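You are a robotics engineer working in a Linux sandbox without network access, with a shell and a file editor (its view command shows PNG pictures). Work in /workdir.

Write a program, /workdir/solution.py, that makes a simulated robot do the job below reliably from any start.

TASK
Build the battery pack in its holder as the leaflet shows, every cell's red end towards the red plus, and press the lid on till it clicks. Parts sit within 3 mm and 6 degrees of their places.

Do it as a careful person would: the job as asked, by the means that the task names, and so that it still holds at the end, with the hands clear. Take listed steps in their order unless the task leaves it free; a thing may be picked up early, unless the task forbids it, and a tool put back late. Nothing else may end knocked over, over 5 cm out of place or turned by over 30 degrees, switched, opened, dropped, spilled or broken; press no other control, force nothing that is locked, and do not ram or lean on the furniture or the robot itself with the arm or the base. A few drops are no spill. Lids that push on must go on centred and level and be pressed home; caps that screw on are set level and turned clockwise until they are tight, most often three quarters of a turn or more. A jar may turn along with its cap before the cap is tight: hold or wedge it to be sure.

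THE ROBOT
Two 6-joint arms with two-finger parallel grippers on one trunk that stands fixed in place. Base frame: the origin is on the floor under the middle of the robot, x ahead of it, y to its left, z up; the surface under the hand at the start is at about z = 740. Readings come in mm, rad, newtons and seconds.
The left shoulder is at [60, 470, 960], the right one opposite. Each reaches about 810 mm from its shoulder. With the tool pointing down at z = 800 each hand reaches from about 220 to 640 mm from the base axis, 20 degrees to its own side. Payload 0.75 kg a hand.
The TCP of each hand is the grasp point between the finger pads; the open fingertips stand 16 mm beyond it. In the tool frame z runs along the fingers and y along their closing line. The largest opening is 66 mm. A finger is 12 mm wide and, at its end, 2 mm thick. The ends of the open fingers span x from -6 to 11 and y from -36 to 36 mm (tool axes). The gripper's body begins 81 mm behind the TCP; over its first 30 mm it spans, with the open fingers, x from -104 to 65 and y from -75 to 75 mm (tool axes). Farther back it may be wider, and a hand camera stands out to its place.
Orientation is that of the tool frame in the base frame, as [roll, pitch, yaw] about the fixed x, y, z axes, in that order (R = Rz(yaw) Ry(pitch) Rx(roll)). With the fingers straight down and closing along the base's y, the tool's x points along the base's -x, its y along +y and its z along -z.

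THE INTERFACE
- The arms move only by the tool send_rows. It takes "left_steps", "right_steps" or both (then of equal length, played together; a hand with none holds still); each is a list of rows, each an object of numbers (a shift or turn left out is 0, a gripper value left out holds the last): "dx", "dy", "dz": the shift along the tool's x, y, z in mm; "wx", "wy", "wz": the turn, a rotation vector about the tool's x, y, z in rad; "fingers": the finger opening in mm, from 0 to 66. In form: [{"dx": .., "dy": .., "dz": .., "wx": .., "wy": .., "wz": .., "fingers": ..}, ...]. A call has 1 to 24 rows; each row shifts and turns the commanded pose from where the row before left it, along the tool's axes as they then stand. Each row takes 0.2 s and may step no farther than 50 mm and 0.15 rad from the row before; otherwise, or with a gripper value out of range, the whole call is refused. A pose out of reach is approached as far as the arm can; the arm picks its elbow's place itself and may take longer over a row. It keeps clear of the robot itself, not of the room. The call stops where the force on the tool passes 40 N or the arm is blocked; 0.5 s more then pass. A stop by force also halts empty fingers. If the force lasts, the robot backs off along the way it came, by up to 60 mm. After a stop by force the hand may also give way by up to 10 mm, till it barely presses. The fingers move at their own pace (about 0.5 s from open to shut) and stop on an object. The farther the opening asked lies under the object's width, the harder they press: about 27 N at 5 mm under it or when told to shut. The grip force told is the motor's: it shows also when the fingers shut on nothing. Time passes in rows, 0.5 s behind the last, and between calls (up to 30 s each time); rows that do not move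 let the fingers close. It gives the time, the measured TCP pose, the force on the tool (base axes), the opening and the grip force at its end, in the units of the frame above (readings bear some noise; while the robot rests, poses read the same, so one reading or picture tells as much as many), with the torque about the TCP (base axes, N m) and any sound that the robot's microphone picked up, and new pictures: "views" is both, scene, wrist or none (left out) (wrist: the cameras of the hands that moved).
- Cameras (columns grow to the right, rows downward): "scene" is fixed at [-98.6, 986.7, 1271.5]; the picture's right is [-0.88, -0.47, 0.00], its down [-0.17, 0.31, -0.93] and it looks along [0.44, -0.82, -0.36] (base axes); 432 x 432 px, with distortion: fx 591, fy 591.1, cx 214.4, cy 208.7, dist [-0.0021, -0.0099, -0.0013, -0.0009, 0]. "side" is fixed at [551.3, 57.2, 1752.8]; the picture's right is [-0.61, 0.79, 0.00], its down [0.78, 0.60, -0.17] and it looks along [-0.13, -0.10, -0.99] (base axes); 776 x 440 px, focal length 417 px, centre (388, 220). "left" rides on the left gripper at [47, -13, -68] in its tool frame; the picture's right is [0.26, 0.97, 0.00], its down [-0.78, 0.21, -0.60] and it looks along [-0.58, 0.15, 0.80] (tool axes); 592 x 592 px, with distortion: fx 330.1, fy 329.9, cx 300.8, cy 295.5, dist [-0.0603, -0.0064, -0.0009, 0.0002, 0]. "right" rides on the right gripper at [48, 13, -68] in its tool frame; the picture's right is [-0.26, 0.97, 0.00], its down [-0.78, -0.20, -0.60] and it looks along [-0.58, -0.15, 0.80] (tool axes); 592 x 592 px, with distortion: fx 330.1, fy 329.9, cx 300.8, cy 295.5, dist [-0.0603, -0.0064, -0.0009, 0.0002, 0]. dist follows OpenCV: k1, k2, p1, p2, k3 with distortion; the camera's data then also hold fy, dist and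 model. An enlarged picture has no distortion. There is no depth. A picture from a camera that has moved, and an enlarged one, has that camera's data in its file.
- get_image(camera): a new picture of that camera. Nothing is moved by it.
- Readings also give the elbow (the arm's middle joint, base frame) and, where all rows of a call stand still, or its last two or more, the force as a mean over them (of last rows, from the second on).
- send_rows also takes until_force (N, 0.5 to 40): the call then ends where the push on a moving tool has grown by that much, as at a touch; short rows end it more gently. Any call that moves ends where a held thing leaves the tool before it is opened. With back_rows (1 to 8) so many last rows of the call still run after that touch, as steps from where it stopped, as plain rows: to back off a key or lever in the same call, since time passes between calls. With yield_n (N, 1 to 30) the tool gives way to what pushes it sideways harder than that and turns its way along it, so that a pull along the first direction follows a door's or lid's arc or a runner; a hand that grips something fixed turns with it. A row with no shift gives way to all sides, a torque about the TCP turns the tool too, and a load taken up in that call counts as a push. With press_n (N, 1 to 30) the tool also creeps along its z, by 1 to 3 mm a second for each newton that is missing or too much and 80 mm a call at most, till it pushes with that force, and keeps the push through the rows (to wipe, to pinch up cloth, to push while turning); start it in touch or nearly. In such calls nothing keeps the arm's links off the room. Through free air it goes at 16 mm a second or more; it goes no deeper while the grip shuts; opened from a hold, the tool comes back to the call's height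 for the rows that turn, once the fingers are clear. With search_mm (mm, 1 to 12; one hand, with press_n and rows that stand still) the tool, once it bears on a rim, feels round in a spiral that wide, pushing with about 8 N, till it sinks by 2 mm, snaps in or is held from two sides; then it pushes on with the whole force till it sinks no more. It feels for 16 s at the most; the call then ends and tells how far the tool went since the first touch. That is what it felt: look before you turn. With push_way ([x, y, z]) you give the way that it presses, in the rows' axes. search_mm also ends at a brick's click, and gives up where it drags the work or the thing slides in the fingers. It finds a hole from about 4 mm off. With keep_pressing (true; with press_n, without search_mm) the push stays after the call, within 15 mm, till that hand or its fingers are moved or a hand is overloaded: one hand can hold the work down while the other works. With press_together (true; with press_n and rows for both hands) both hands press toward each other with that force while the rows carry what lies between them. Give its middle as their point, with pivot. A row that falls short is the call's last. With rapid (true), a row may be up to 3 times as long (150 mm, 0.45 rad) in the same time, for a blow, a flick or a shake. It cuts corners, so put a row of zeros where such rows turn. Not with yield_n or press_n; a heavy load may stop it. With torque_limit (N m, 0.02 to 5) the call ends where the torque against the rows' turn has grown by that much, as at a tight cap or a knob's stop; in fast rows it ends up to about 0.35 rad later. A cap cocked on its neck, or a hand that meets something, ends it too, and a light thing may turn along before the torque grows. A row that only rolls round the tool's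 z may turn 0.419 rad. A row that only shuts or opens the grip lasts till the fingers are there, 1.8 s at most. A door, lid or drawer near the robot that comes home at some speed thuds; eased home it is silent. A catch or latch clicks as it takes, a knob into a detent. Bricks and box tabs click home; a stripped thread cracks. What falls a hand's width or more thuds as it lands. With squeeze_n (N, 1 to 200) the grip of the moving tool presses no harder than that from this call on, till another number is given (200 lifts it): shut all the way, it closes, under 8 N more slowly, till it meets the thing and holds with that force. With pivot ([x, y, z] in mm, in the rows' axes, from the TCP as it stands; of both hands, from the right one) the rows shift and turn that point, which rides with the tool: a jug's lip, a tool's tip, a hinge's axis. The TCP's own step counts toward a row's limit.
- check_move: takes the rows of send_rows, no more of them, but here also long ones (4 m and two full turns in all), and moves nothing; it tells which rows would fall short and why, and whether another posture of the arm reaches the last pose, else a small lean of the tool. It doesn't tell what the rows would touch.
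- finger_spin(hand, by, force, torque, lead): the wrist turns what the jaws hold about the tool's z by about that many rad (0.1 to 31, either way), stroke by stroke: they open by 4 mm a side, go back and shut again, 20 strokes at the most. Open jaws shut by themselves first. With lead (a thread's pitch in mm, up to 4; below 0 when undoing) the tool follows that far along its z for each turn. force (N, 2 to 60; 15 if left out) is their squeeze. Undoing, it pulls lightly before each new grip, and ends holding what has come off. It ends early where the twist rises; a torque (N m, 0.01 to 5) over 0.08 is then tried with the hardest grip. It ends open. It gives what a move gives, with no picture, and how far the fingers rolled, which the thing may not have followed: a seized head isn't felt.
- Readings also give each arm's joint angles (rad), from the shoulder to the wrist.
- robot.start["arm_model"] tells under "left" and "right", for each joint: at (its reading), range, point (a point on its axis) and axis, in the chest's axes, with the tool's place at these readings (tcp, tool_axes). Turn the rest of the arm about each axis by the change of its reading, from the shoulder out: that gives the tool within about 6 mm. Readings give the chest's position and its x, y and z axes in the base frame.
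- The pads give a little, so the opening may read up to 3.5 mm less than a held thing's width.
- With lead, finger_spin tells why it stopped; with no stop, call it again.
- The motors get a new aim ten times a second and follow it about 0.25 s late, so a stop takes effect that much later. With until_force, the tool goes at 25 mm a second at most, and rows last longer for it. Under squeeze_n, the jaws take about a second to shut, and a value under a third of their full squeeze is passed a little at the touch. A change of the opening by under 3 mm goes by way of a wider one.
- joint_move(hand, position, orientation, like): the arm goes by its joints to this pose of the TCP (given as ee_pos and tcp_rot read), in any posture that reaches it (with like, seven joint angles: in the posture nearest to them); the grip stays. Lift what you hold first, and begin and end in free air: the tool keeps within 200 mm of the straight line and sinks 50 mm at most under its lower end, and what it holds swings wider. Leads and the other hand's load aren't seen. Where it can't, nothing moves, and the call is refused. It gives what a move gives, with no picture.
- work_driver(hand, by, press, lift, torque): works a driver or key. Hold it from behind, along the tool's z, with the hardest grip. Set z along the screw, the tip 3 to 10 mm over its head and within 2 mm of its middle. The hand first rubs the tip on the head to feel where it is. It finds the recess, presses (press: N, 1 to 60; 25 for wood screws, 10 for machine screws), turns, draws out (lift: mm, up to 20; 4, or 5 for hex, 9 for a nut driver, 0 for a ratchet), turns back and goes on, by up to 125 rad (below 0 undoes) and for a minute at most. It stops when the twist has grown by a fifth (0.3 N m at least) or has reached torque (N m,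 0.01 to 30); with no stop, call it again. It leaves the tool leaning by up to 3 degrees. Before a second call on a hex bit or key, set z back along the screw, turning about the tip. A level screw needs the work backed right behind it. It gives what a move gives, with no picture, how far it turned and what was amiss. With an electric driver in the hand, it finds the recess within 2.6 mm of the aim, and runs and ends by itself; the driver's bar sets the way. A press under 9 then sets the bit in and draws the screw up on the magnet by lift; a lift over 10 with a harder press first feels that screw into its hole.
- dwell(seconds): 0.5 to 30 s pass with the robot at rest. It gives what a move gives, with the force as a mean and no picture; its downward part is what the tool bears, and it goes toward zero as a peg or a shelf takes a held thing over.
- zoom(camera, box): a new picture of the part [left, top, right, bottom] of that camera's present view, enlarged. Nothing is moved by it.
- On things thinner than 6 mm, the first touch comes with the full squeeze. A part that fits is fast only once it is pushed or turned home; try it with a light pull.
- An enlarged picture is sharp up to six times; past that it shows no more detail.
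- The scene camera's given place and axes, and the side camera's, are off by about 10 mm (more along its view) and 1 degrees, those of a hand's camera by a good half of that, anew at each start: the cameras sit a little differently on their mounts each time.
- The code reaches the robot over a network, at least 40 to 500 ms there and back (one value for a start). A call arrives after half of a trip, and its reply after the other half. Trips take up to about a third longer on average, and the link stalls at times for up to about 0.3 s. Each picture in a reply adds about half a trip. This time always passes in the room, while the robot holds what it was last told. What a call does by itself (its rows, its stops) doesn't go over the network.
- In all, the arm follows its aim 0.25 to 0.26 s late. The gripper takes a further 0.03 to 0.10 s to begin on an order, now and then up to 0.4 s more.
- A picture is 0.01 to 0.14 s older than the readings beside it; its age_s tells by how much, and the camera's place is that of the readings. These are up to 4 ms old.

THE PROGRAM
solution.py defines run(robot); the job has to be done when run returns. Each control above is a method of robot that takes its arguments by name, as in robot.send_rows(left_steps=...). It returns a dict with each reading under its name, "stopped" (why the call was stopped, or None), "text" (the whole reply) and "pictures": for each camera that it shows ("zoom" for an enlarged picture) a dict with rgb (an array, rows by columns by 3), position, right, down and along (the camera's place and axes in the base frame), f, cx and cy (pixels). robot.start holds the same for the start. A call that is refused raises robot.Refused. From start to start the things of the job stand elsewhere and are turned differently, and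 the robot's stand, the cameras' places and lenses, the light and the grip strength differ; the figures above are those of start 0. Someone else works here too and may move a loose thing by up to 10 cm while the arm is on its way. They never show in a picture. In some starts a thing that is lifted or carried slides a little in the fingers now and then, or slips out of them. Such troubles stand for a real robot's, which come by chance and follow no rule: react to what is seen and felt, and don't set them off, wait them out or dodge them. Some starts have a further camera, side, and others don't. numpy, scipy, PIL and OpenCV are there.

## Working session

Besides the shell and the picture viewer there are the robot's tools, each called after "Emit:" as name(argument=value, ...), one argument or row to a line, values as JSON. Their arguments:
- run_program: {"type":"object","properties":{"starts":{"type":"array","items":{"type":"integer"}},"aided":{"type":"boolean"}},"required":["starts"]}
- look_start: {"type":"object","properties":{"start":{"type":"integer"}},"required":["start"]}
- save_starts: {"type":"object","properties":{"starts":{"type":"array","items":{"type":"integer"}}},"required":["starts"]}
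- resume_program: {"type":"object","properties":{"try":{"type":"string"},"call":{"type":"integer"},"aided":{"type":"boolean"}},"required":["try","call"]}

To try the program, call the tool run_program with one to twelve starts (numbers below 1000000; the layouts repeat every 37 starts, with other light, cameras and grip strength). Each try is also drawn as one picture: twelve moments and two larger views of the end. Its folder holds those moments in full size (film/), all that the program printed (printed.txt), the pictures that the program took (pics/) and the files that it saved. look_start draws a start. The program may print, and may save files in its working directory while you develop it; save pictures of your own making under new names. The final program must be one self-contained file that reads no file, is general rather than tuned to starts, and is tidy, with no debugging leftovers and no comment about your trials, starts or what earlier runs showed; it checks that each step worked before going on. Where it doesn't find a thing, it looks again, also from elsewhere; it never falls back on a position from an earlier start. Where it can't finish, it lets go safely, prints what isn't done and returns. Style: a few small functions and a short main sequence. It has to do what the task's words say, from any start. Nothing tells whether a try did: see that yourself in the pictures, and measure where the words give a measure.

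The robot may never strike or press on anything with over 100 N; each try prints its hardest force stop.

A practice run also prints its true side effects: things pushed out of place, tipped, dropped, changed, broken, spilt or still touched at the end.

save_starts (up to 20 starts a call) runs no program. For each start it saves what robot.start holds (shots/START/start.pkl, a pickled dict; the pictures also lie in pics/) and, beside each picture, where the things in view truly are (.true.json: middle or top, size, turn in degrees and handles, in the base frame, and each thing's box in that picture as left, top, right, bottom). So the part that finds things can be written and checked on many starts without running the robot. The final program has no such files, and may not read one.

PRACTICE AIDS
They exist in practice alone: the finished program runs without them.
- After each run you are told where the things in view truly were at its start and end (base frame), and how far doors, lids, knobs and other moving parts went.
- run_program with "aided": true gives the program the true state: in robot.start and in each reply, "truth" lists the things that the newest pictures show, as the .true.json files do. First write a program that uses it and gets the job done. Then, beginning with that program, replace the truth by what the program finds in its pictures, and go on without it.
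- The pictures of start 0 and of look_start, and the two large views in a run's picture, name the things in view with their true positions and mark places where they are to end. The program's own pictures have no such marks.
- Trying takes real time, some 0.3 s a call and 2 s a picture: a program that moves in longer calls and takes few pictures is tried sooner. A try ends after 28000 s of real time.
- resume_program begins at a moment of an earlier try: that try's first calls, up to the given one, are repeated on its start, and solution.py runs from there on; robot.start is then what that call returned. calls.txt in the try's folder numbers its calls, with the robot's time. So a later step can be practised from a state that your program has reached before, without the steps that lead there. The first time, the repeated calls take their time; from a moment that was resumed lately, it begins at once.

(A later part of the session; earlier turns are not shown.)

```bash
cd /workdir; cat src/i_hands.py src/j_main.py; cat devlog.py m3.py mk.sh
```

```text
# ---------------------------------------------------------------- taking and putting

MOVED = spread_of(5, 4, .7, .5, .5, 4)
JOLTED = spread_of(1.5, 1.5, 1, 3, 3, 2)
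ASKEW = spread_of(3, 3, 4, 8, 8, 5)
RESTING = spread_of(.9, .9, .3, 1.5, .5, 1.2)
BUMPED = spread_of(2.5, 2.5, 1.5, .7, .5, .7)
DEPTH = {"shell": 6.1, "plate": 10, "board": 8, "connector": 10, "cutout": 8, "cell": 18, "lid": 5.5}
OFFSETS = ((0, 0), (.7, 0), (-.7, 0), (0, 0), (1.4, 0), (-1.4, 0), (0, .9), (0, -.9))
PLAIN = {kind: .7 * least for kind, least in SURE.items()} | {"connector": .77, "cutout": .65}


def hover(arm, thing, grip):
    """Brings the open hand over its grip on a part, and sees exactly where that part is."""
    before = thing.place()
    arm.world.use(arm).travel(raised(before @ grip, 35))
    arm.fingers(66)
    thing.loosen(spread_of(.7, .7, .5, .1, .1, .5))
    view = View(arm)
    if view.moved(thing) or not view.track(thing, .75 * SURE[thing.kind], MOVED):
        thing.lose()
        raise Setback(f"the {thing.kind} is no longer where it was")
    if length(between(before, thing.place()) * (1, 1, 1, 0, 0, 60)) > 10:
        raise Setback(f"the {thing.kind} has moved")


def reach(arm, thing, grip, opening):
    """Lines the fingers up over a part, and lets them down to a grip on it."""
    goal = thing.place() @ grip
    above = raised(goal, carry(thing.place(), thing.shape.corners)[:, 2].max() - carry(goal, TIP)[2] + 7)
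    arm.fingers(opening)
    arm.glide(above)
    arm.square(arm.tool, above, DEG)
    arm.approach(arm.tool, raised(goal, 2.5), 1.5)
    arm.approach(arm.tool, goal, 1.5)
    miss = (arm.tool.place() - goal)[:3, 3]
    log("reach", miss)  # dev
    if arm.reply["stopped"] or miss[2] > 2.5 or length(miss[:2]) > 4:
        raise Setback("the fingers did not get down")


def take(way):
    """Looks at a part from close by, grips it and lifts it."""
    thing, arm, grips, grip = way.thing, way.arm, way.grips, way.grip
    hover(arm, thing, grip)
    goal = thing.place() @ grip
    openings = grips.width + np.array([10] if thing.kind == "cell" else [10, 14, 18])
    tightness = [ease(arm, thing.place()[None], grip[None], each + 6, [thing]).item() for each in openings]
    try:
        reach(arm, thing, grip, openings[(tightness - .01 * openings).argmin()])
        if thing.parent is None and thing.place()[2, 3] > TABLE + 12:
            arm.world.stands.append(thing.place()[:3, 3])
        arm.grasp(thing, grips)
        arm.lift(34)
        watch(arm)
    except Setback:
        arm.failures.append(goal)
        raise


def see_pack(view):
    """Refines where the holder, the shell and what is in it are."""
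    world = view.world
    world.shell.loosen(spread_of(.2, .2, 0, 0, 0, .05))
    for thing in world.known():
        if thing.seated or thing is world.holder:
            large = thing in (world.shell, world.holder)
            if not large or view.match(thing).amount > 25:
                view.track(thing, .35, BUMPED if thing is world.shell else None, .1)


def watch(arm):
    """Checks that the part is still in the hand, and refines where it and the pack are."""
    arm.check_hold()
    view = View(arm)
    see_pack(view)
    arm.held.loosen(arm.grips.slid / 200)
    view.track(arm.held, .4, arm.grips.slid, .12)


def release(arm, base, rest, opening):
    """Lets go of the held part, which should then be at a pose on a base."""
    thing, arm.held = arm.held, None
    arm.fingers(opening)
    thing.put(base, rest, JOLTED / 4)
    arm.lift(34)
    arm.fingers(66)


def views_of(arm, things):
    """The present view, and then views from other sides of whichever thing is first in a list."""
    other, = set(arm.world.arms) - {arm}
    for looker, distance in ((arm, None), (arm, 170), (other, 170), (other, 220), (arm, 220)):
        if view := look_at(arm.world, things[0].place()[:3, 3], distance, [looker]) if distance else View(arm):
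            see_pack(view)
            yield view


def see_seat(view, thing):
    """The sighting of a thing in its seat, or caught askew there if that shows clearly better."""
    thing.put(*thing.seat, RESTING)
    thing.known = True
    upright, prop = view.match(thing), DEPTH[thing.kind] / 2
    if upright.support > .77:
        return upright
    tips = [pose(z=prop * abs(side), pitch=side * prop / thing.shape.high[0]) for side in (-1, 0, 1)]
    tips += [pose(z=4, roll=roll * DEG) for roll in (-90, -45, 45, 90) if thing.kind in ("connector", "cutout")]
    askew = max((view.match(thing, ASKEW, tip) for tip in tips), key=lambda sighting: sighting.support)
    return askew if askew.support > upright.support + .12 else upright


def misplaced(arm, things):
    """Those of some things that no view shows in their seats; they are then known where they lie, or lost."""
    things, guesses = list(things), {}
    for view in views_of(arm, things):
        for thing in list(things):
            sighting = see_seat(view, thing)
            shift, corners = inverse(view.seen(thing.place())) @ sighting.place, thing.shape.corners
            near = length(carry(shift, corners) - corners).max() < 5
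            plain = sighting.support > PLAIN[thing.kind] and sighting.amount > 6
            thing.seated = near and plain and (thing.kind != "lid" or arm.world.clicked)
            log_sight(view, thing, sighting, thing.seated); log("rest", thing.kind, thing.seated, between(np.eye(4), shift) / [1, 1, 1, DEG, DEG, DEG])  # dev
            if thing.seated:
                view.track(thing, PLAIN[thing.kind])
                things.remove(thing)
            elif sighting.amount > 6 and sighting.support > guesses.get(thing, (SURE[thing.kind],))[0]:
                guesses[thing] = sighting.support, thing.local @ shift
        if not things:
            break
    for thing in things:
        thing.lose()
        if thing in guesses:
            thing.put(thing.seat[0], guesses[thing][1], JOLTED)
            thing.known = True
    return things


def easiest(arm, places, costs):
    """Which of some poses the held part is best brought to; None if the hand reaches none."""
    thing, grips = arm.held, arm.grips
    costs = costs + ease(arm, places, inverse(thing.local)[None], grips.width + grips.spare, [thing])[:, 0]
    log("easiest", costs.min(), fmt(places[costs.argmin()]))  # dev
    return costs.argmin() if costs.min() < np.inf else None


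def set_down(arm, places, costs):
    """Stands the held part on the table."""
    thing, holder = arm.held, arm.world.holder
    choice = easiest(arm, places, costs.clip(None, 100))
    if choice is None:
        raise Trouble(f"there is no place for the {thing.kind}")
    place = places[choice]
    arm.travel(raised(place, 22) @ inverse(thing.local))
    watch(arm)
    arm.glide(raised(place, 9) @ inverse(thing.local))
    arm.square(thing, raised(place, 9), .6 * DEG)
    place = pose(*(thing.place() - place)[:2, 3]) @ place
    arm.approach(thing, raised(place, 1.5), np.inf)
    arm.shift(thing, raised(thing.place(), place[2, 3] - thing.place()[2, 3] - .2), free=False)
    log("table", between(place, thing.place()) / [1, 1, 1, DEG, DEG, DEG])  # dev
    release(arm, holder, inverse(holder.place()) @ pose(*(thing.place() - place)[:2, 3]) @ place,
            arm.grips.width + 9 if thing.kind == "shell" else 66)
    if not any(view.track(thing, .7 * SURE[thing.kind], JOLTED) for view in views_of(arm, [thing])):
        thing.lose()


def enter(arm, rim, depth):
    """Lines the held part up over the rim of its opening and lets it down; tells whether it went in."""
    thing = arm.held
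    arm.square(thing, raised(rim, 11), .4 / thing.shape.high[0])
    arm.approach(thing, raised(rim, 4.5), 1.5)
    aside = arm.approach(thing, raised(rim, 1.8), .6)
    log("above", between(rim, thing.place()) / [1, 1, 1, DEG, DEG, DEG])  # dev
    if aside > 1 or arm.reply["stopped"]:
        return False
    arm.shift(thing, raised(rim, -4), free=False)
    for _ in range(2):
        inside = rim[2, 3] - thing.place()[2, 3]
        if 1.5 < inside < depth - 1.7:
            arm.shift(thing, raised(thing.place(), max(inside - depth + .7, -5)), free=False)
    log("down", depth, between(rim, thing.place()) / [1, 1, 1, DEG, DEG, DEG])  # dev
    return rim[2, 3] - thing.place()[2, 3] > depth / 2


def insert(arm, base, seat):
    """Puts the held part into its seat on a base; tells whether it went in."""
    thing = arm.held
    choice = easiest(arm, base.place() @ seat @ arm.grips.ends, arm.grips.end_costs)
    if choice is None:
        return False
    end = arm.grips.ends[choice]
    depth = DEPTH[thing.kind] - end[2, 3] * (thing.kind == "cell")

    def rim(offset=(0, 0)):
        return raised(base.place() @ seat @ pose(*offset) @ end, depth)

    arm.travel(pose(x=-70 * (thing.kind == "lid"), z=22) @ rim() @ inverse(thing.local))
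    watch(arm)
    for offset in OFFSETS:
        arm.glide(*(raised(rim(offset), height) @ inverse(thing.local) for height in (20, 11)))
        watch(arm)
        if enter(arm, rim(offset), depth) and (thing.kind != "lid" or press(arm)):
            return True
        arm.lift(20)
        arm.check_hold()
    arm.failures.append(rim() @ inverse(thing.local))
    return False


def press(arm):
    """Presses the held lid down, harder and harder, till it clicks."""
    down = (arm.tool.place()[:3, :3].T @ (0, 0, -1)).tolist()
    for force in (8, 14, 20, 25):
        arm.send(16 * [{"dz": 0}], press_n=force, push_way=down)
        log("press", force, fmt(inverse(arm.world.shell.place()) @ arm.held.place()), arm.reply[arm.name + "_force"], arm.reply[arm.name + "_moment"], 1e3 * (arm.joints.read - arm.aim), arm.opening)  # dev
        if any(sound in arm.reply["text"] for sound in ("snap", "click")):
            arm.world.clicked = True
            return True
    return False


def draw_nearer(world, lid):
    """Hooks the bar of a lid that lies too far for a grip, and draws it towards the robot."""
    away, arm = pose(yaw=np.pi * (lid.place()[0, 1] < 0)), world.arms[int(lid.place()[1, 3] < 0)]
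    hooks = away @ np.array([pose(x, across, LID_TOP + height + 5.1 * np.sin(lean * DEG), yaw * DEG, lean * DEG)
                             @ pose(yaw=face) @ DOWN @ pose(*-TIP)
                             for x in range(-50, 51, 25) for across, height in ((26, 2.5), (20, 2.5), (16, 4.5))
                             for yaw in range(-120, -59, 15) for lean in range(14, 50, 7) for face in (0, np.pi)])
    tips = carry(hooks, TIP[None])[:, 0]
    costs = ease(arm, lid.place()[None], hooks, 0, [])[0] + (tips[:, 0] / 40) ** 2 - .3 * abs(tips[:, 1])
    if costs.min() == np.inf:
        raise Trouble("the lid is out of reach")
    hook = hooks[costs.argmin()]
    log("HOOK", costs.min(), fmt(lid.place()), fmt(hook @ DOWN), tips[costs.argmin()])  # dev
    hover(arm, lid, hook)
    reach(arm, lid, hook, 0)
    back, start = -(lid.place() @ away)[:3, 1], arm.tool.place()
    arm.glide(pose(*50 * back) @ start, pose(*44 * back) @ raised(start, 5), free=False)
    arm.lift(34)
    arm.fingers(66)
    lid.put(None, pose(*38 * back) @ lid.place(), 0)
    lid.lose()


def bring(way, base, seat, stops):
    """Carries a part to its seat, or else to a stopover."""
    take(way)
    if way.direct and insert(way.arm, base, seat):
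        release(way.arm, base, seat, way.grips.width + way.grips.spare)
    else:
        set_down(way.arm, *stops)


def filled(world, kind, base, seat):
    """Whether a part that was last by a seat is seen to be in it."""
    for thing in world.things:
        if thing.kind == kind and (thing.known or thing.lost) and not thing.seated:
            if thing.distance((base.place() @ seat)[:3, 3]) < 10:
                thing.seat = base, seat
                return not misplaced(world.busy, [thing])
    return False


def choose(world, kind, seat, relay):
    """Plans for the loose parts of a kind. Where there is no way, all loose parts are looked for anew."""
    survey(world)
    if loose := world.loose([kind]):
        way, stops = plan(world, [thing for thing in loose if thing.parent] or loose, seat, relay)
        log("PLAN", kind, way.cost, way.arm.name, "at", fmt(way.thing.place()), "grip", fmt(way.grip @ DOWN), "direct", way.direct)  # dev
        if way.cost < np.inf or kind == "lid":
            return way, stops
    for thing in world.loose(REST):
        thing.lose()
    raise Setback(f"no {kind} was found within reach")


def install(world, kind, base, seat):
    """Brings a part of a kind to its seat, by way of the table where one grip does not do."""
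    relay, tries = RELAY, 10
    for arm in world.arms:
        arm.failures.clear()
    while world.busy.held or not filled(world, kind, base, seat):
        tries -= 1
        if tries < 0:
            raise Trouble(f"a {kind} could not be put in")
        try:
            if world.busy.held:
                set_down(world.busy, *stopovers(world, [world.busy.held]))
            way, stops = choose(world, kind, base.place() @ seat, relay)
            if kind == "lid" and (way.taking > 14 or way.cost == np.inf):
                draw_nearer(world, way.thing)
            else:
                bring(way, base, seat, stops)
                relay *= 3
        except Setback as setback:
            print("Trying again:", setback)
            log("SETBACK", setback)  # dev
            world.busy.lift(34)
            if not world.busy.held:
                world.busy.fingers(66)


def inspect(world):
    """Makes sure, before the lid hides them, that all parts are still in their seats."""
    look_at(world, world.shell.place()[:3, 3], 200, world.arms)
    for thing in misplaced(world.busy, world.things[3:]):
        install(world, thing.kind, *thing.seat)


def seats(world):
    """(kind, base, pose on that base) in the order of the leaflet."""
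    shell = world.shell
    yield "shell", world.holder, pose(z=BASE)
    for bay in (-1.5, -.5, .5, 1.5):
        yield "plate", shell, pose(bay * (PITCH - .2), .4 - LANE / 2, 11.5, 90 * DEG)
    yield "board", shell, pose(-40.2, 33.45, 11.5)
    yield "connector", shell, pose(46.3, 33.4, 11.5)
    yield "cutout", shell, pose(88.45, 33.4, 11)
    for lane, bay in itertools.product((.5, -.5, -1.5), range(3)):
        tops = sorted(carry(thing.local, np.array([0, 0, 9]))[0] for thing in world.things if thing.kind == "plate")
        middle = np.clip((tops[bay] + tops[bay + 1]) / 2, (bay - 1) * PITCH - 1, (bay - 1) * PITCH + 1)
        yield "cell", shell, pose(middle, lane * LANE, 11.6)


# ---------------------------------------------------------------- the job

def build(world):
    calibration = Calibration(world)
    for arm in world.arms:
        calibration.learn(arm)
    for kind, base, seat in seats(world):
        install(world, kind, base, seat)
    inspect(world)
    install(world, "lid", world.shell, pose(z=7))


def finish(world):
    """Puts down what is still held, and takes the hands clear."""
    for arm in sorted(world.arms, key=lambda arm: arm is not world.busy):
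        try:
            if arm.held:
                set_down(arm, *stopovers(world, [arm.held]))
            arm.park()
        except Trouble as trouble:
            print(f"The {arm.name} hand is not clear:", trouble)


def run(robot):
    world = World(robot)
    try:
        build(world)
    except (Trouble, robot.Refused) as trouble:
        print(f"Stopped, because {trouble}. Not put in:", ", ".join(thing.kind for thing in world.things[1:] if not thing.seated))
    finish(world)

# ---------------------------------------------------------------- dev only
import pickle, time, os, traceback, sys
np.set_printoptions(precision=2, suppress=True, linewidth=200)
class Dev: things = []; calls = 0; t = 0.0; out = None; truth = {}; views = []; t0 = time.time(); base = 0
def log(*a):
    if Dev.out is None: Dev.out = open("log.txt", "a")
    print(f"[{Dev.calls}]", *[round(x, 2) if isinstance(x, float) else x for x in a], file=Dev.out, flush=True)
def fmt(P):
    r = Rotation.from_matrix(P[:3, :3]).as_euler("xyz") / DEG
    return "(%.1f %.1f %.1f | %.1f %.1f %.1f)" % (*P[:3, 3], *r)
def log_move(arm, start, goal, tag, way, moving, free, miss=""):
    r = arm.reply; I = lambda v: " ".join("%d" % round(1e3 * x) for x in v)
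    log(" " + tag, arm.name[0], "t%.0f" % r["t"], "miss", I(arm.joints.read - goal), "| lag", I(arm.joints.read - arm.aim), "| F", np.round(r[arm.name + "_force"]), "step", I(goal - start), miss)
    with open("moves.pkl", "ab") as f:
        pickle.dump(dict(n=Dev.calls, arm=arm.name, tag=tag, way=way, moving=moving, free=free, start=start, goal=goal, read=arm.joints.read, aim=arm.aim, t=r["t"], F=r[arm.name + "_force"], M=r[arm.name + "_moment"], held=arm.held and arm.held.kind), f)
def log_view(view):
    view.n = Dev.calls
    cv2.imwrite(f"v{view.n}.png", Dev.last["rgb"][..., ::-1]); pickle.dump({k: v for k, v in Dev.last.items() if k != "rgb"}, open(f"v{view.n}.pkl", "wb"))
    log("view", view.arm.name, "tool", fmt(view.arm.tool.place()), "open", view.arm.opening)
    with open("truth.pkl", "ab") as f: pickle.dump((view.n, Dev.things), f)
def log_sight(view, thing, g, ok):
    kind = thing if isinstance(thing, str) else getattr(thing, "kind", "hand")
    P = view.camera.place() @ g.place
    d = between(thing.place(), P) / [1, 1, 1, DEG, DEG, DEG] if getattr(thing, "known", kind == "hand") else ""
    log("  see" if ok else "  NOT", kind, "%.2f/%.0f" % (g.support, g.amount), "way %.1f" % getattr(g, "way", 9), fmt(P), d)
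    if ok and getattr(thing, "parent", None) is view.arm.tool and view.arm.held is thing: log_truth(view, thing)
    L = []
    if hasattr(g, "strokes"):
        k = g.strokes; sh = k.slopes @ g.twist; t, w = k.pull(sh, .8)
        L = np.c_[k.middle + k.inward * sh[:, None], k.span, w].astype("f2")
    with open("sights.pkl", "ab") as f:
        pickle.dump(dict(n=view.n, arm=view.arm.name, kind=kind, ok=ok, lines=L, place=g.place, args=getattr(g, "args", None), camera=view.camera.place(), tool=view.seen(view.arm.tool.place()), opening=view.arm.opening, read=view.arm.joints.read), f)
NAMES = dict(shell="shell", plate="plate", board="board", connector="connector", cutout="cutout", cell="cell", lid="lid")
def true_of(thing):
    c = carry(thing.place(), np.array([0, 3.3, 6.3]) * (thing.kind == "shell") + (0, 0, 13.7 * (thing.kind == "lid")))
    T = [t for t in Dev.things if NAMES[thing.kind] in t["name"].split() and "centre" in t and length(t["centre"] - c) < 20]
    if T:
        t = min(T, key=lambda t: length(t["centre"] - c)); return t["centre"] - c, t
def log_truth(view, thing):
    a = true_of(thing); b = true_of(view.world.shell)
    if a: log("  TRUE", thing.kind, "off", thing.place()[:3, :3].T @ a[0], "rel", thing.place()[:3, :3].T @ (a[0] - b[0]) if b else "-", "tilt", a[1].get("tilt"), "mine %.1f" % (np.arccos(min(1, thing.place()[2, 2])) / DEG), "yaw %.1f" % ((a[1]["yaw"] - heading(thing.place()) / DEG + 45) % 90 - 45))
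_init = Sighting.__init__
def _sighting(self, picture, shape, place, spread, covers):
    names = {id(s): k for k, s in SHAPES.items()}
    self.args = (place, spread, [(names.get(id(s), "hand"), p.astype("f4"), m) for s, p, m in covers])
    _init(self, picture, shape, place, spread, covers)
Sighting.__init__ = _sighting
class Spy:
    def __init__(s, robot): s.__dict__.update(robot=robot, start=robot.start, Refused=robot.Refused)
    def __getattr__(s, name):
        def call(**kw):
            r = getattr(s.robot, name)(**kw); Dev.calls += 1
            if name == "get_image": Dev.last = r["pictures"][kw["camera"]]
            extra = [l for l in r["text"].split("\n") if l and not l.startswith(("t:", "left_", "right_", "chest", "left joints", "right joints", "truth"))]
            if name == "send_rows" and ("press_n" in kw or r["stopped"]): extra = extra or ["-"]
            if extra and name != "get_image": log("TEXT", extra)
            if name == "get_image": Dev.things = r.get("truth", []) if isinstance(r.get("truth"), list) else r.get("truth", {}).get("things", [])
            return r
        return call
def checkpoint(world, tag):
    robots = [a.robot for a in world.arms]
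    state = dict(spread=world.errors.spread, frames=[], arms=[], tag=tag, world={k: v for k, v in world.__dict__.items() if k not in ("errors", "things", "holder", "shell", "lid", "arms", "busy")})
    F = world.errors.frames
    for f in F:
        state["frames"].append({k: (F.index(v) if k == "parent" and v else (F.index(v[0]), v[1]) if k == "seat" and v else v) for k, v in f.__dict__.items() if k not in ("errors", "shape", "slot")})
    for a in world.arms:
        state["arms"].append(dict(aim=a.aim, parked=a.parked, mount=a.mount, held=F.index(a.held) if a.held else None, failures=[]))
    pickle.dump(state, open(f"ck{Dev.calls}.pkl", "wb")); log("CHECKPOINT", tag, "real", round(time.time() - Dev.t0), "cpu", round(time.process_time()))
def restore(robot, path):
    state = pickle.load(open(path, "rb")) if isinstance(path, str) else path
    for n in SIDES:
        if n not in robot.start["pictures"]: robot.start["pictures"][n] = dict(position=np.zeros(3), right=[1, 0, 0], down=[0, 1, 0], along=[0, 0, 1])
    world = World(robot); F = world.errors.frames; world.errors.spread = state["spread"]; world.__dict__.update(state["world"])
    for f, d in zip(F, state["frames"]):
        f.__dict__.update(d); f.parent = None if d["parent"] is None else F[d["parent"]]
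        if d.get("seat"): f.seat = F[d["seat"][0]], d["seat"][1]
    for a, d in zip(world.arms, state["arms"]):
        a.__dict__.update(d); a.held = None if d["held"] is None else F[d["held"]]
    return world
def report(world):
    for a in world.arms: log(a.name, "offset", (1e3 * a.joints.offset).round(), "sd", (1e3 * np.sqrt(np.diag(world.errors.spread)[a.joints.slot])).round(1), "mount", between(a.mount, a.camera.local) / [1, 1, 1, DEG, DEG, DEG], "sd", np.sqrt(np.diag(world.errors.spread)[a.camera.slot]) / [1, 1, 1, DEG, DEG, DEG])
    for t in world.things: log(t.kind, t.known, t.seated, fmt(t.place()), fmt(inverse(world.shell.place()) @ t.place()) if t.seated else "")
def run(robot):
    robot = Spy(robot); done = 0
    try:
        if RESUME:
            world = restore(robot, RESUME); done = sum(t.seated for t in world.things); Dev.calls = int(RESUME.split("ck")[-1][:-4])
        else:
            world = World(robot)
            calibration = Calibration(world)
            for arm in world.arms: calibration.learn(arm)
            survey(world)
            checkpoint(world, "surveyed"); report(world)
        for k, (kind, base, local) in enumerate(seats(world)):
            if done <= k < UPTO:
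                install(world, kind, base, local)
                checkpoint(world, kind)
        if UPTO > 17:
            log("INSPECT")
            inspect(world)
            install(world, "lid", world.shell, pose(z=7)); checkpoint(world, "lid")
    except Exception: print(traceback.format_exc()[-300:]); log(traceback.format_exc())
    try: finish(world)
    except Exception: log(traceback.format_exc())
    report(world); print("seated", sum(t.seated for t in world.things), "calls", Dev.calls)
#!/bin/bash
# mk.sh [devmain.py [upto [checkpoint]]] : dev build with that main; without argument the final build
cd /workdir
if [ -n "$1" ]; then (cat src/*.py devlog.py; echo "UPTO = ${2:-99}; RESUME = '$3'"; cat $1) > solution.py; else cat src/*.py | grep -v '# dev$' > solution.py; fi
python -c "import ast;ast.parse(open('solution.py').read())"
```

```bash
cd /workdir; python st.py 025 220; ls runs | head -60; cat ins3.py; cat ins.py | head -60
```

```text
start75  [77]shelL>:t [109]shelL:x*5+ [200]platL:+ [232]platL:+ [265]platL:axxaax+ [348]platL>:t [374]platR:xax*5at [485]platR:xxxaxaxxt [596]platR:x*5aaat [713]platR:+ [745]boarL:+ [779]connL:a+xaa+aat [885]connR:xaxx+?? [975]c
start76  [77]shelL:+ [111]platL:+ [142]platL:+ [174]platL:+ [206]platL>:t [232]platR:+ [263]boarL:LS [274]boarL:+ [306]connL:a+ [349]cutoL>:t [371]cutoR:+ [403]cellR>:t [431]cellL:+ [470]cellR>:t [502]cellL:x+?*5L [564]cellL:S [
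start78  [177]shelL:+ [271]platL:LS [339]platL:+ [438]platL:S [516]platR>:S [595]platR>:S [676]platR>:S [754]platR>:LS [825]platL:x+ [925]platL:LS [993]platL:ax+ [1105]platR>:LS [1119]platL:aaaxxxa+ [1209]boarL:x+ [1253]connL:+x
start79  [174]shelL:+ [265]platL:S [333]platL:LS [412]platL:LS [481]platL:LS [550]platL:LS [619]platL:LS [688]platL:LS [757]platL:LS [826]platL:LS [895]platL:LS !<run_path>.Trouble: a plate could not be put in
start82  [78]shelL:axxx+ [153]platL:xa+ [201]platL:+ [231]platL:+ [260]platL:x+ [298]boarL:+ [331]connL:axxxa+ [407]cutoL:+ [440]cellL:a+ [476]cellL:a+ [520]cellR:+ [554]cellR>:LS [563]cellR>:t [590]cellL:+ [627]cellR>:t [657]ce
start87  [80]shelR:x+ [127]platL:xax*6t [242]platL:+ [271]platL:xx+ [325]platL:ax*4a+ [405]platL>:t [430]platR:x*4axxxt [548]platR:x*8t [661]platR:+ [692]boarL:x+ [742]connL:a+ [781]cutoL>:t [807]cutoR:x*4axxxt [908]cutoR:xxx+ [
start88  [75]shelL:+ [114]platL:+ [147]platL:x+ [189]platL:x+ [233]platL:+ [263]boarL:+ [302]connL:+ [332]cutoL:+ [366]cellL:+ [394]cellR>:t [425]cellL:x+ [466]cellR>:t [497]cellL:x+ [546]cellR>:t [579]cellL:+? [618]cellR>:t [65
start89  [99]shelR:LSF?*5L*18S?*5L [237]shelR:S?*5L [273]shelR:S?*5L [301]shelR:S?*5L*18S?*5L [436]shelL:LS?*5L [456]shelL:xax*6t [585]shelL:FLS [605]shelL:a+ [645]platL:+ [677]platL:xx+ [723]platL>:t [749]platR:x+ [796]platL>:t
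start97  [90]shelR:xxx+ [151]platL:+ [184]platL>:t [209]platR:x*8t [326]platR:xxx+ [394]platL>:t [422]platR:xxax*5t [541]platR:+ [574]platL>:t [604]platR:x*5axxt [728]platR:+ [758]boarL:+ [792]connR:x*4+ [871]cutoR:xax*6t [983]c
start98  [76]shelR:x+ [117]platL:r*14S [146]platL:rS [168]platL:rS [174]platL:xx+ [226]platL>:t [252]platR:+ [289]platL>:t [316]platR:x+ [362]platL>:t [389]platR:+ [425]boarR:+ [459]connR:LS [479]connL>:t [509]connR:+ [542]cutoR
start107  [78]shelR:axxxaxxxt [193]shelR:xxaa+ [264]platL:x+ [310]platL:+ [340]platL>:t [372]platR:xxx+ [442]platL>:t [473]platR:ax*4aa+ [600]boarL>:t [631]boarR:ax+ [681]connL>:t [708]connR:x+ [752]cutoR:x+ [801]cellR:a+ [845]ce
start109  [96]shelR:+ [133]platL:a+ [176]platL:xx+ [221]platL>:t [247]platR:+ [280]platL>:t [309]platR:+ [345]boarL:x+ [387]connL>:t [412]connR:x+ [455]cutoL>:t [482]cutoR:aa+ [541]cellR:+ [576]cellR:ax+?? [635]cellR:+ [673]cellR
021_start11
021_start25
021_start32
021_start6
022_start39
022_start40
022_start42
022_start44
022_start46
022_start49
022_start51
022_start56
022_start59
022_start62
022_start67
022_start69
024_start76
025_start107
025_start109
025_start75
025_start76
025_start78
025_start79
025_start82
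025_start87
025_start88
025_start89
025_start97
025_start98
026_start97
from ins import *
A=attempts(sys.argv[2:])
for a in A:
    if a['kind']==sys.argv[1] and a['ok'] is not None and (a['ok']==False or a['k']>0 or a['kind']!='cell'):
        print(a['run'][-2:],a['n'],a['arm'][0],a['k'],'+' if a['ok'] else 'x','end %.0f %.0f r%.0f'%(a['end'][0],a['end'][1],a['end'][3]),'grip x%.0f p%.0f/%.0f'%(a['grip'][0],a['grip'][4],a['grip'][5]),'above',np.array(a['above'])[[0,1,2,4,5]],'true',a['true'] and np.array(a['true']),'down',np.array(a['down'][:3]))
# ins.py RUN... : insertion attempts
import sys,glob,re,numpy as np,collections,pickle
np.set_printoptions(precision=1,suppress=True,linewidth=200)
num=lambda s:[float(x) for x in re.findall(r'-?\d+\.?\d*(?:e[-+]?\d+)?',s)]
OFF=((0, 0), (0, 0), (1, 0), (-1, 0), (0, .9), (0, -.9))
def attempts(runs):
  A=[]
  for r in runs:
    for d in sorted(glob.glob(f'runs/{r}_start*')):
        for l in open(d+'/log.txt'):
            w=l.split()
            if len(w)<2 or l[0]!='[': continue
            n=int(w[0][1:-1])
            if w[1]=='PLAN': kind=w[2];arm=w[4];k=-1;true=None;first=None
            if w[1]=='grasp': grip=num(l.split('(')[1])
            if w[1]=='easiest': end=num(l.split('(')[1])
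            if w[1]=='TRUE' and 'rel [' in l: true=num(l.split('rel')[1].split(']')[0])
            if w[1]=='above': k+=1;A.append(dict(run=d[5:],n=n,kind=kind,arm=arm,k=k,true=true,above=num(l.split('above')[1]),down=None,ok=None,grip=grip,end=end))
            if w[1]=='down': v=num(l.split('down')[1]);A[-1].update(down=v[1:],ok=-v[3]>v[0]/2,depth=v[0])
  return A
if __name__=='__main__':
    A=attempts(sys.argv[1:])
    for kind in 'shell plate board connector cutout cell lid'.split():
        B=[a for a in A if a['kind']==kind]; F=[a for a in B if a['k']==0]
        print(kind,'all',len(B),'ok',sum(a['ok']==True for a in B),'x',sum(a['ok']==False for a in B),'a',sum(a['ok'] is None for a in B),'| first',len(F),sum(a['ok']==True for a in F),sum(a['ok']==False for a in F))
        T=np.array([a['true'] for a in F if a['true']]) 
        if len(T): print('    true-mine',T.mean(0),T.std(0))
    import matplotlib; matplotlib.use('agg'); import matplotlib.pyplot as P
```

View /workdir/runs/026_start97/a.png

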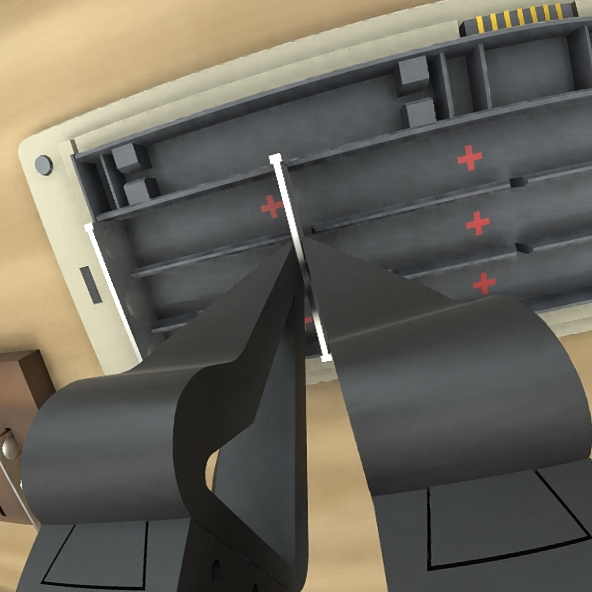

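View /workdir/runs/026_start97/b.png

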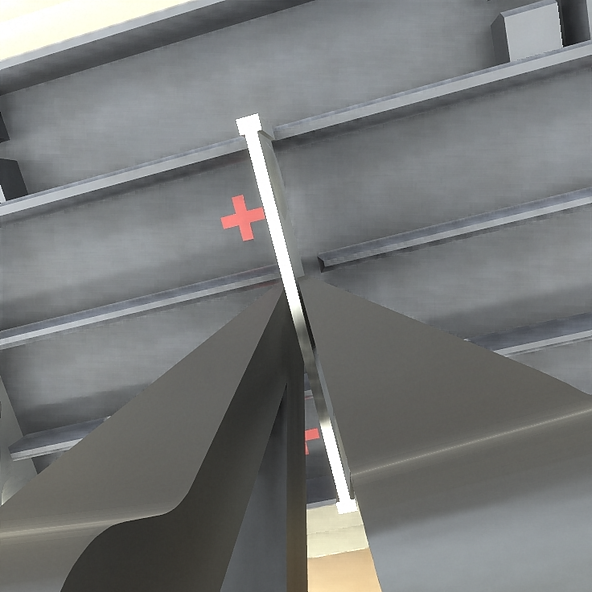

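```bash
cd /workdir; python ins3.py plate 025 | cut -c1-170 | grep -E "^(97|75|87|07)" | head -90
```

```text
07 294 l 0 x end 545 49 r-0 grip x-20 p28/180 above [ 0.1  0.1  1.  -0.5  0.3] true [-0.4 -0.5  0.5] down [ 0.2 -0.4 -0.6]
07 302 l 1 + end 545 49 r-0 grip x-20 p28/180 above [ 0.1  0.   2.6  0.1 -0. ] true [ 0.4 -0.4 -0.3] down [ 0.6 -0.2 -8. ]
07 332 l 0 + end 545 -21 r-3 grip x-31 p42/180 above [-0.5 -0.   2.5 -0.3 -0.2] true [ 2.1 -0.9 -0.7] down [ 0.2  1.2 -5.8]
07 402 r 0 x end 546 -91 r-0 grip x-10 p28/180 above [ 0.1 -0.2  0.7  0.   0. ] true [ 0.5  0.9 -0.5] down [ 0.5  0.1 -1.3]
07 412 r 1 x end 546 -91 r-0 grip x-10 p28/180 above [0.5 0.1 3.  0.4 0.3] true [-0.1  0.7 -0.1] down [ 1.2  1.5 -2.7]
07 422 r 2 x end 546 -91 r-0 grip x-10 p28/180 above [ 0.1  0.4  2.5  0.4 -0.4] true [ 0.6 -0.6  0.3] down [ 3.8  1.6 -2.7]
07 434 r 3 + end 546 -91 r-0 grip x-10 p28/180 above [-0.3 -0.  -0.5  0.3  0.3] true [0.3 0.1 0.4] down [ 0.1 -0.  -5. ]
07 518 r 1 x end 547 -160 r-0 grip x-7 p21/180 above [-0.2 -0.2  1.   0.2  0.3] true [-0.8  0.9 -2.4] down [ 1.2  2.  -3.8]
07 532 r 2 x end 547 -160 r-0 grip x-7 p21/180 above [ 0.5  0.2  1.4  0.2 -0.1] true [ 1.   0.8 -1. ] down [ 0.7  0.4 -4.2]
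07 547 r 3 x end 547 -160 r-0 grip x-7 p21/180 above [ 0.4  0.4  1.7  0.8 -0.7] true [ 0.5  0.4 -1. ] down [ 0.5  0.2 -3.1]
07 559 r 4 x end 547 -160 r-0 grip x-7 p21/180 above [0.3 0.2 2.6 0.8 0. ] true [ 0.4  1.  -1. ] down [ 1.2  0.6 -2.3]
07 592 r 7 + end 547 -160 r-0 grip x-7 p21/180 above [ 0.3  0.4  1.2  1.5 -0.2] true [-4.   0.9 -1.4] down [ 0.7  0.8 -7.5]
75 225 l 0 + end 545 144 r0 grip x-7 p15/180 above [-0.1 -0.1  0.6  0.3 -0.3] true [ 0.2 -0.9 -0.3] down [-0.4  1.7 -9.4]
75 257 l 0 + end 545 74 r0 grip x-18 p21/180 above [-0.2 -0.3  2.1 -0.2 -0. ] true [-0.2 -0.9  0.6] down [ 0.3  1.3 -9.2]
75 286 l 0 x end 546 5 r0 grip x-21 p42/180 above [-0.5  0.1  0.2 -0.1  0.1] true [-0.5 -0.2  0.6] down [ 1.  -0.8 -1.8]
75 302 l 1 x end 546 5 r0 grip x-21 p42/180 above [ 0.3 -0.1  0.3 -0.5  0.3] true [-0.4  1.1  0.7] down [ 0.6 -1.  -1.8]
75 329 l 4 x end 546 5 r0 grip x-21 p42/180 above [ 0.5 -0.3  1.2 -0.2  0.3] true [-0.6  0.9  1.3] down [-0.3 -0.6 -2. ]
75 340 l 5 + end 546 5 r0 grip x-21 p42/180 above [-0.3  0.3  1.9 -0.2 -0.3] true [-0.   0.4  1. ] down [ 0.9  0.8 -8.2]
75 400 r 0 x end 545 -64 r0 grip x-11 p35/180 above [ 0.3  0.2  2.5  0.1 -0.3] true [0.2 1.2 1. ] down [ 0.7  1.  -1.1]
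75 417 r 2 x end 545 -64 r0 grip x-11 p35/180 above [ 0.2 -0.6  0.2 -0.   0.2] true [0.1 1.2 0.9] down [ 0.   0.  -0.9]
75 429 r 3 x end 545 -64 r0 grip x-11 p35/180 above [ 0.2 -0.2  1.  -0.4 -0.2] true [-0.2 -0.6  1.1] down [ 1.2  0.5 -1.1]
75 438 r 4 x end 545 -64 r0 grip x-11 p35/180 above [ 0.4  0.3  1.3 -0.3  0. ] true [-0.  -0.3  0.4] down [ 0.6  0.1 -1.2]
75 449 r 5 x end 545 -64 r0 grip x-11 p35/180 above [-0.2  0.4 -0.1  0.1  0.2] true [-1.1 -0.2  0.3] down [ 0.6  1.8 -1. ]
75 459 r 6 x end 545 -64 r0 grip x-11 p35/180 above [ 0.  -0.4  1.9 -0.2  0.2] true [-0.9  0.4  0.9] down [ 0.4  0.8 -1.1]
75 513 r 0 x end 546 -63 r3 grip x-9 p21/180 above [-0.5 -0.1  2.   0.7 -0.5] true [-0.7 -0.1 -1.6] down [1.6 2.9 0.5]
75 524 r 1 x end 546 -63 r3 grip x-9 p21/180 above [ 0.3  0.3  0.9  0.1 -0.2] true [-0.4  0.8 -1.2] down [1.  1.2 0.4]
75 532 r 2 x end 546 -63 r3 grip x-9 p21/180 above [0.5 0.3 2.1 0.4 0.1] true [-0.1  0.2 -1.4] down [2.  1.  0.7]
75 553 r 4 x end 546 -63 r3 grip x-9 p21/180 above [ 0.2 -0.1  2.8  0.2 -0.2] true [ 0.4  0.2 -1.6] down [1.8 0.8 0.4]
75 569 r 6 x end 546 -63 r3 grip x-9 p21/180 above [0.1 0.1 2.1 0.1 0. ] true [-0.1  0.  -0.9] down [1.3 1.5 0.7]
75 579 r 7 x end 546 -63 r3 grip x-9 p21/180 above [ 0.1  0.1  0.7 -0.  -0.4] true [-0.5  0.7 -1.3] down [1.3 1.1 0.1]
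75 621 r 0 x end 546 -62 r-0 grip x-32 p42/180 above [-0.2 -0.5  0.7  0.3  0.1] true [-0.7  0.5  1.1] down [ 0.4 -0.3 -1.2]
75 629 r 1 x end 546 -62 r-0 grip x-32 p42/180 above [-0.4 -0.5 -0.1 -0.1  0.7] true [-0.7  0.6  1.3] down [ 0.8  0.2 -1.3]
75 643 r 2 x end 546 -62 r-0 grip x-32 p42/180 above [ 0.7 -0.6  0.3  0.4  0.1] true [-0.7  0.3  0.9] down [ 2.3  3.6 -2. ]
75 655 r 3 x end 546 -62 r-0 grip x-32 p42/180 above [ 0.2  0.5  2.  -0.3  0.3] true [-0.1 -0.   1.4] down [ 1.9  2.1 -1.9]
75 672 r 4 x end 546 -62 r-0 grip x-32 p42/180 above [ 0.5  0.1  1.2 -0.2  0.2] true [-0.8  0.7  1.2] down [ 1.9  4.9 -1.8]
75 737 r 0 + end 546 -61 r-0 grip x-14 p-28/0 above [ 0.3 -0.4  1.8  0.4 -0.3] true [-1.8  1.1  1.3] down [ 1.5 -0.8 -9.2]
87 155 l 0 x end 489 98 r-0 grip x-6 p14/180 above [-0.2  0.   2.8  0.4  0.2] true [ 0.  -0.4  0.2] down [ 0.7 -0.4 -0.8]
87 177 l 2 x end 489 98 r-0 grip x-6 p14/180 above [ 0.5 -0.1  1.3  0.2 -0.4] true [-0.4 -0.2 -0.1] down [ 2.3 -1.7 -0.7]
87 186 l 3 x end 489 98 r-0 grip x-6 p14/180 above [ 0.3 -0.2  2.7  0.1  0.4] true [-0.5 -0.8  0.6] down [ 2.4 -1.3 -0.8]
87 196 l 4 x end 489 98 r-0 grip x-6 p14/180 above [-0.5 -0.8 -0.1  0.7 -0.3] true [-0.1 -0.1 -0.1] down [ 0.8 -1.8 -1. ]
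87 209 l 5 x end 489 98 r-0 grip x-6 p14/180 above [0.1 0.1 1.4 0.6 0. ] true [ 0.5 -0.4 -0.1] down [ 2.2 -1.8 -1. ]
87 217 l 6 x end 489 98 r-0 grip x-6 p14/180 above [-0.1 -0.1  0.9  0.4  0.5] true [ 0.1 -0.7  0.1] down [ 2.  -2.4 -1. ]
87 226 l 7 x end 489 98 r-0 grip x-6 p14/180 above [ 0.4 -0.1  1.1  0.5 -0. ] true [ 0.3 -0.2  0.4] down [ 1.3 -1.  -0.9]
87 263 l 0 + end 490 97 r0 grip x-12 p35/180 above [-0.2  0.2  1.9 -0.4 -0.3] true [-0.3 -0.6  0.9] down [  0.2   2.4 -10.5]
87 296 l 0 x end 490 28 r0 grip x-8 p21/180 above [0.4 0.1 0.8 0.3 0.3] true [-0.2 -0.2  0.3] down [ 1.4 -0.6 -0.5]
87 306 l 1 x end 490 28 r0 grip x-8 p21/180 above [-0.3 -0.5  1.3  0.4  0.5] true [-0.5 -0.2  0.2] down [ 1.4 -1.1 -0.8]
87 318 l 2 + end 490 28 r0 grip x-8 p21/180 above [ 0.3  0.1  2.5  0.4 -0.1] true [-0.3  0.2 -0.1] down [ 2.6  1.4 -8.9]
87 354 l 1 x end 491 -41 r-3 grip x-23 p42/180 above [0.1 0.3 1.5 0.  0.1] true [-0.5  0.2  0.6] down [ 1.1 -1.1 -0.9]
87 363 l 2 x end 491 -41 r-3 grip x-23 p42/180 above [0.1 0.1 0.5 0.4 0.1] true [-0.4  0.5  1.6] down [ 0.7 -0.2 -1.2]
87 372 l 3 x end 491 -41 r-3 grip x-23 p42/180 above [-0.3 -0.2 -1.1  0.1  0.1] true [-0.4  0.6  0.8] down [ 1.7 -1.7 -1.1]
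87 382 l 4 x end 491 -41 r-3 grip x-23 p42/180 above [-0.2  0.3  0.1  0.1  0.3] true [-0.2 -0.5  1.7] down [ 0.1 -1.1 -0.8]
87 398 l 6 + end 491 -41 r-3 grip x-23 p42/180 above [-0.1  0.3  0.7 -0.4  0.2] true [-0.4 -0.5  1. ] down [  0.6   1.3 -10.2]
87 457 r 0 x end 490 -110 r0 grip x-8 p20/180 above [ 0.1  0.6  1.6  0.2 -0.2] true [-0.9  0.2  1.7] down [ 1.2  0.8 -1.1]
87 468 r 1 x end 490 -110 r0 grip x-8 p20/180 above [0.7 0.6 0.6 0.2 0.1] true [-0.4 -0.2  1.2] down [ 3.4  2.4 -1.7]
87 478 r 2 x end 490 -110 r0 grip x-8 p20/180 above [0.4 0.3 2.1 0.2 0.1] true [-0.9  0.8  2. ] down [ 3.2  3.4 -1.2]
87 490 r 3 x end 490 -110 r0 grip x-8 p20/180 above [-0.   0.3  1.3 -0.  -0.3] true [-1.8  0.7  1.2] down [ 0.2  1.2 -2.3]
87 505 r 5 x end 490 -110 r0 grip x-8 p20/180 above [0.3 0.2 1.4 0.1 0.2] true [-1.   0.3  2.1] down [ 0.9  5.  -1.8]
87 518 r 6 x end 490 -110 r0 grip x-8 p20/180 above [-0.1  0.2  1.8  0.2 -0.1] true [-0.9  0.5  1.8] down [ 1.4  0.9 -1.1]
87 531 r 7 x end 490 -110 r0 grip x-8 p20/180 above [0.1 0.1 0.8 0.3 0.2] true [-1.3  0.6  1.6] down [ 1.8  1.3 -1.2]
87 572 r 0 x end 492 -109 r0 grip x-22 p35/180 above [-0.4 -0.1  1.4 -0.3  0.3] true [-0.8  0.6  0.2] down [-0.7 -0.2 -1.4]
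87 585 r 1 x end 492 -109 r0 grip x-22 p35/180 above [ 0.  -0.3  0.8  0.  -0.1] true [-0.6  0.3  0.7] down [ 1.   0.1 -1. ]
87 593 r 2 x end 492 -109 r0 grip x-22 p35/180 above [-0.4 -0.4  1.1  0.5  0.8] true [-0.7  0.9  0.4] down [ 0.6  0.8 -1.8]
87 603 r 3 x end 492 -109 r0 grip x-22 p35/180 above [0.3 0.1 3.  0.2 0.1] true [-1.1  0.5  1.1] down [ 0.9  0.1 -1.2]
87 617 r 4 x end 492 -109 r0 grip x-22 p35/180 above [-0.3 -0.2  1.9  0.5 -0.3] true [-1.4  1.3  1.1] down [ 0.2  0.9 -1.2]
87 627 r 5 x end 492 -109 r0 grip x-22 p35/180 above [-0.3  0.3  1.6 -0.1 -0.2] true [-1.4  0.1  1.2] down [ 1.1  1.2 -1.1]
87 637 r 6 x end 492 -109 r0 grip x-22 p35/180 above [-0.4 -0.2  2.9 -0.1  0. ] true [-0.9  0.8  1. ] down [ 1.4 -0.6 -1.2]
87 646 r 7 x end 492 -109 r0 grip x-22 p35/180 above [-0.1  0.   1.4  0.4  0.1] true [-1.   1.4  0.9] down [ 1.1  1.4 -1.1]
87 684 r 0 + end 492 -108 r0 grip x2 p-7/0 above [-0.2 -0.4  1.9  0.6 -0.4] true [-0.9  1.4 -2. ] down [ 0.9 -0.7 -9.7]
97 176 l 0 + end 449 3 r-0 grip x-8 p22/180 above [-0.  -0.4  2.6 -0.2  0. ] true [ 1.3  0.2 -0.2] down [ 2.7 -0.1 -8. ]
97 239 r 0 x end 451 -70 r0 grip x-7 p22/180 above [-0.2 -0.2  1.2  0.1 -0.1] true [-0.2 -0.7  0.4] down [ 0.2  0.2 -0.9]
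97 249 r 1 x end 451 -70 r0 grip x-7 p22/180 above [ 0.3 -0.7  0.4  0.3  0.2] true [-0.1  0.2  1.2] down [ 1.5  0.5 -0.7]
97 258 r 2 x end 451 -70 r0 grip x-7 p22/180 above [-0.1  0.   2.5  0.4 -0.1] true [-0.3 -0.5  1. ] down [ 1.1  1.1 -0.8]
97 270 r 3 x end 451 -70 r0 grip x-7 p22/180 above [ 0.5  0.3  2.  -0.1 -0.4] true [0.3 0.1 1.3] down [ 0.6  0.8 -1.3]
97 279 r 4 x end 451 -70 r0 grip x-7 p22/180 above [ 0.4  0.4  2.5  0.4 -0.3] true [ 0.4 -0.7  0.9] down [ 1.4  1.2 -1.1]
97 291 r 5 x end 451 -70 r0 grip x-7 p22/180 above [ 0.6  0.1  1.2 -0.1  0.3] true [-0.1 -0.3  1.1] down [ 1.5  0.5 -1.5]
97 300 r 6 x end 451 -70 r0 grip x-7 p22/180 above [0.  0.4 1.8 0.4 0.4] true [ 0.5 -0.6  1.1] down [ 0.5  1.3 -1.3]
97 310 r 7 x end 451 -70 r0 grip x-7 p22/180 above [ 0.4 -0.3  0.8  0.1 -0.3] true [0.1 0.2 0.8] down [ 0.6  1.3 -1.5]
97 350 r 0 x end 452 -69 r0 grip x2 p-7/0 above [ 0.5  0.3  1.4  0.4 -0.2] true None down [ 1.3  1.4 -2.7]
97 362 r 1 x end 452 -69 r0 grip x2 p-7/0 above [ 0.  -0.2  1.2  0.5 -0.3] true None down [ 0.6  0.4 -3.7]
97 374 r 2 x end 452 -69 r0 grip x2 p-7/0 above [-0.3  0.4  0.8  0.4 -0.2] true None down [ 0.3  0.3 -4. ]
97 386 r 3 + end 452 -69 r0 grip x2 p-7/0 above [0.4 0.4 1.4 0.4 0.1] true None down [ 0.4  0.1 -5.1]
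97 451 r 0 x end 452 -138 r0 grip x-8 p22/180 above [0.1 0.1 1.  0.1 0.1] true [-1.4  0.7  1.7] down [ 0.9  0.8 -1.2]
97 462 r 1 x end 452 -138 r0 grip x-8 p22/180 above [ 0.1  0.3  1.6 -0.2 -0.1] true [-1.2 -0.2  1.3] down [ 1.3  1.1 -1.4]
97 482 r 3 x end 452 -138 r0 grip x-8 p22/180 above [-0.6  0.   1.5 -0.1 -0.2] true [-1.4 -0.7  1.2] down [ 0.4  1.3 -1.4]
97 491 r 4 x end 452 -138 r0 grip x-8 p22/180 above [-0.   0.6  2.3  0.1 -0.1] true [-1.2  0.3  2.2] down [ 3.1  3.6 -1.5]
97 502 r 5 x end 452 -138 r0 grip x-8 p22/180 above [ 0.   0.1  1.2 -0.   0.1] true [-1.1 -0.4  1.6] down [-0.2  0.3 -3.4]
97 514 r 6 x end 452 -138 r0 grip x-8 p22/180 above [-0.3  0.2  2.1 -0.   0.2] true [-0.6  0.1  2.2] down [ 2.4  1.4 -1.6]
97 525 r 7 x end 452 -138 r0 grip x-8 p22/180 above [ 0.1  0.6  1.5 -0.1 -0. ] true [-1.  -0.2  1.7] down [ 1.3  0.9 -1.5]
97 566 r 0 + end 453 -138 r0 grip x4 p-0/0 above [-0.7  0.2  0.4  0.6  0.2] true [0.8 1.6 0.7] down [-1.6  0.5 -8.5]
97 634 r 0 x end 454 -207 r0 grip x-6 p14/180 above [-0.  -0.2  0.7  0.3 -0. ] true [-1.7  1.5  1.1] down [ 1.3  0.6 -0.6]
```

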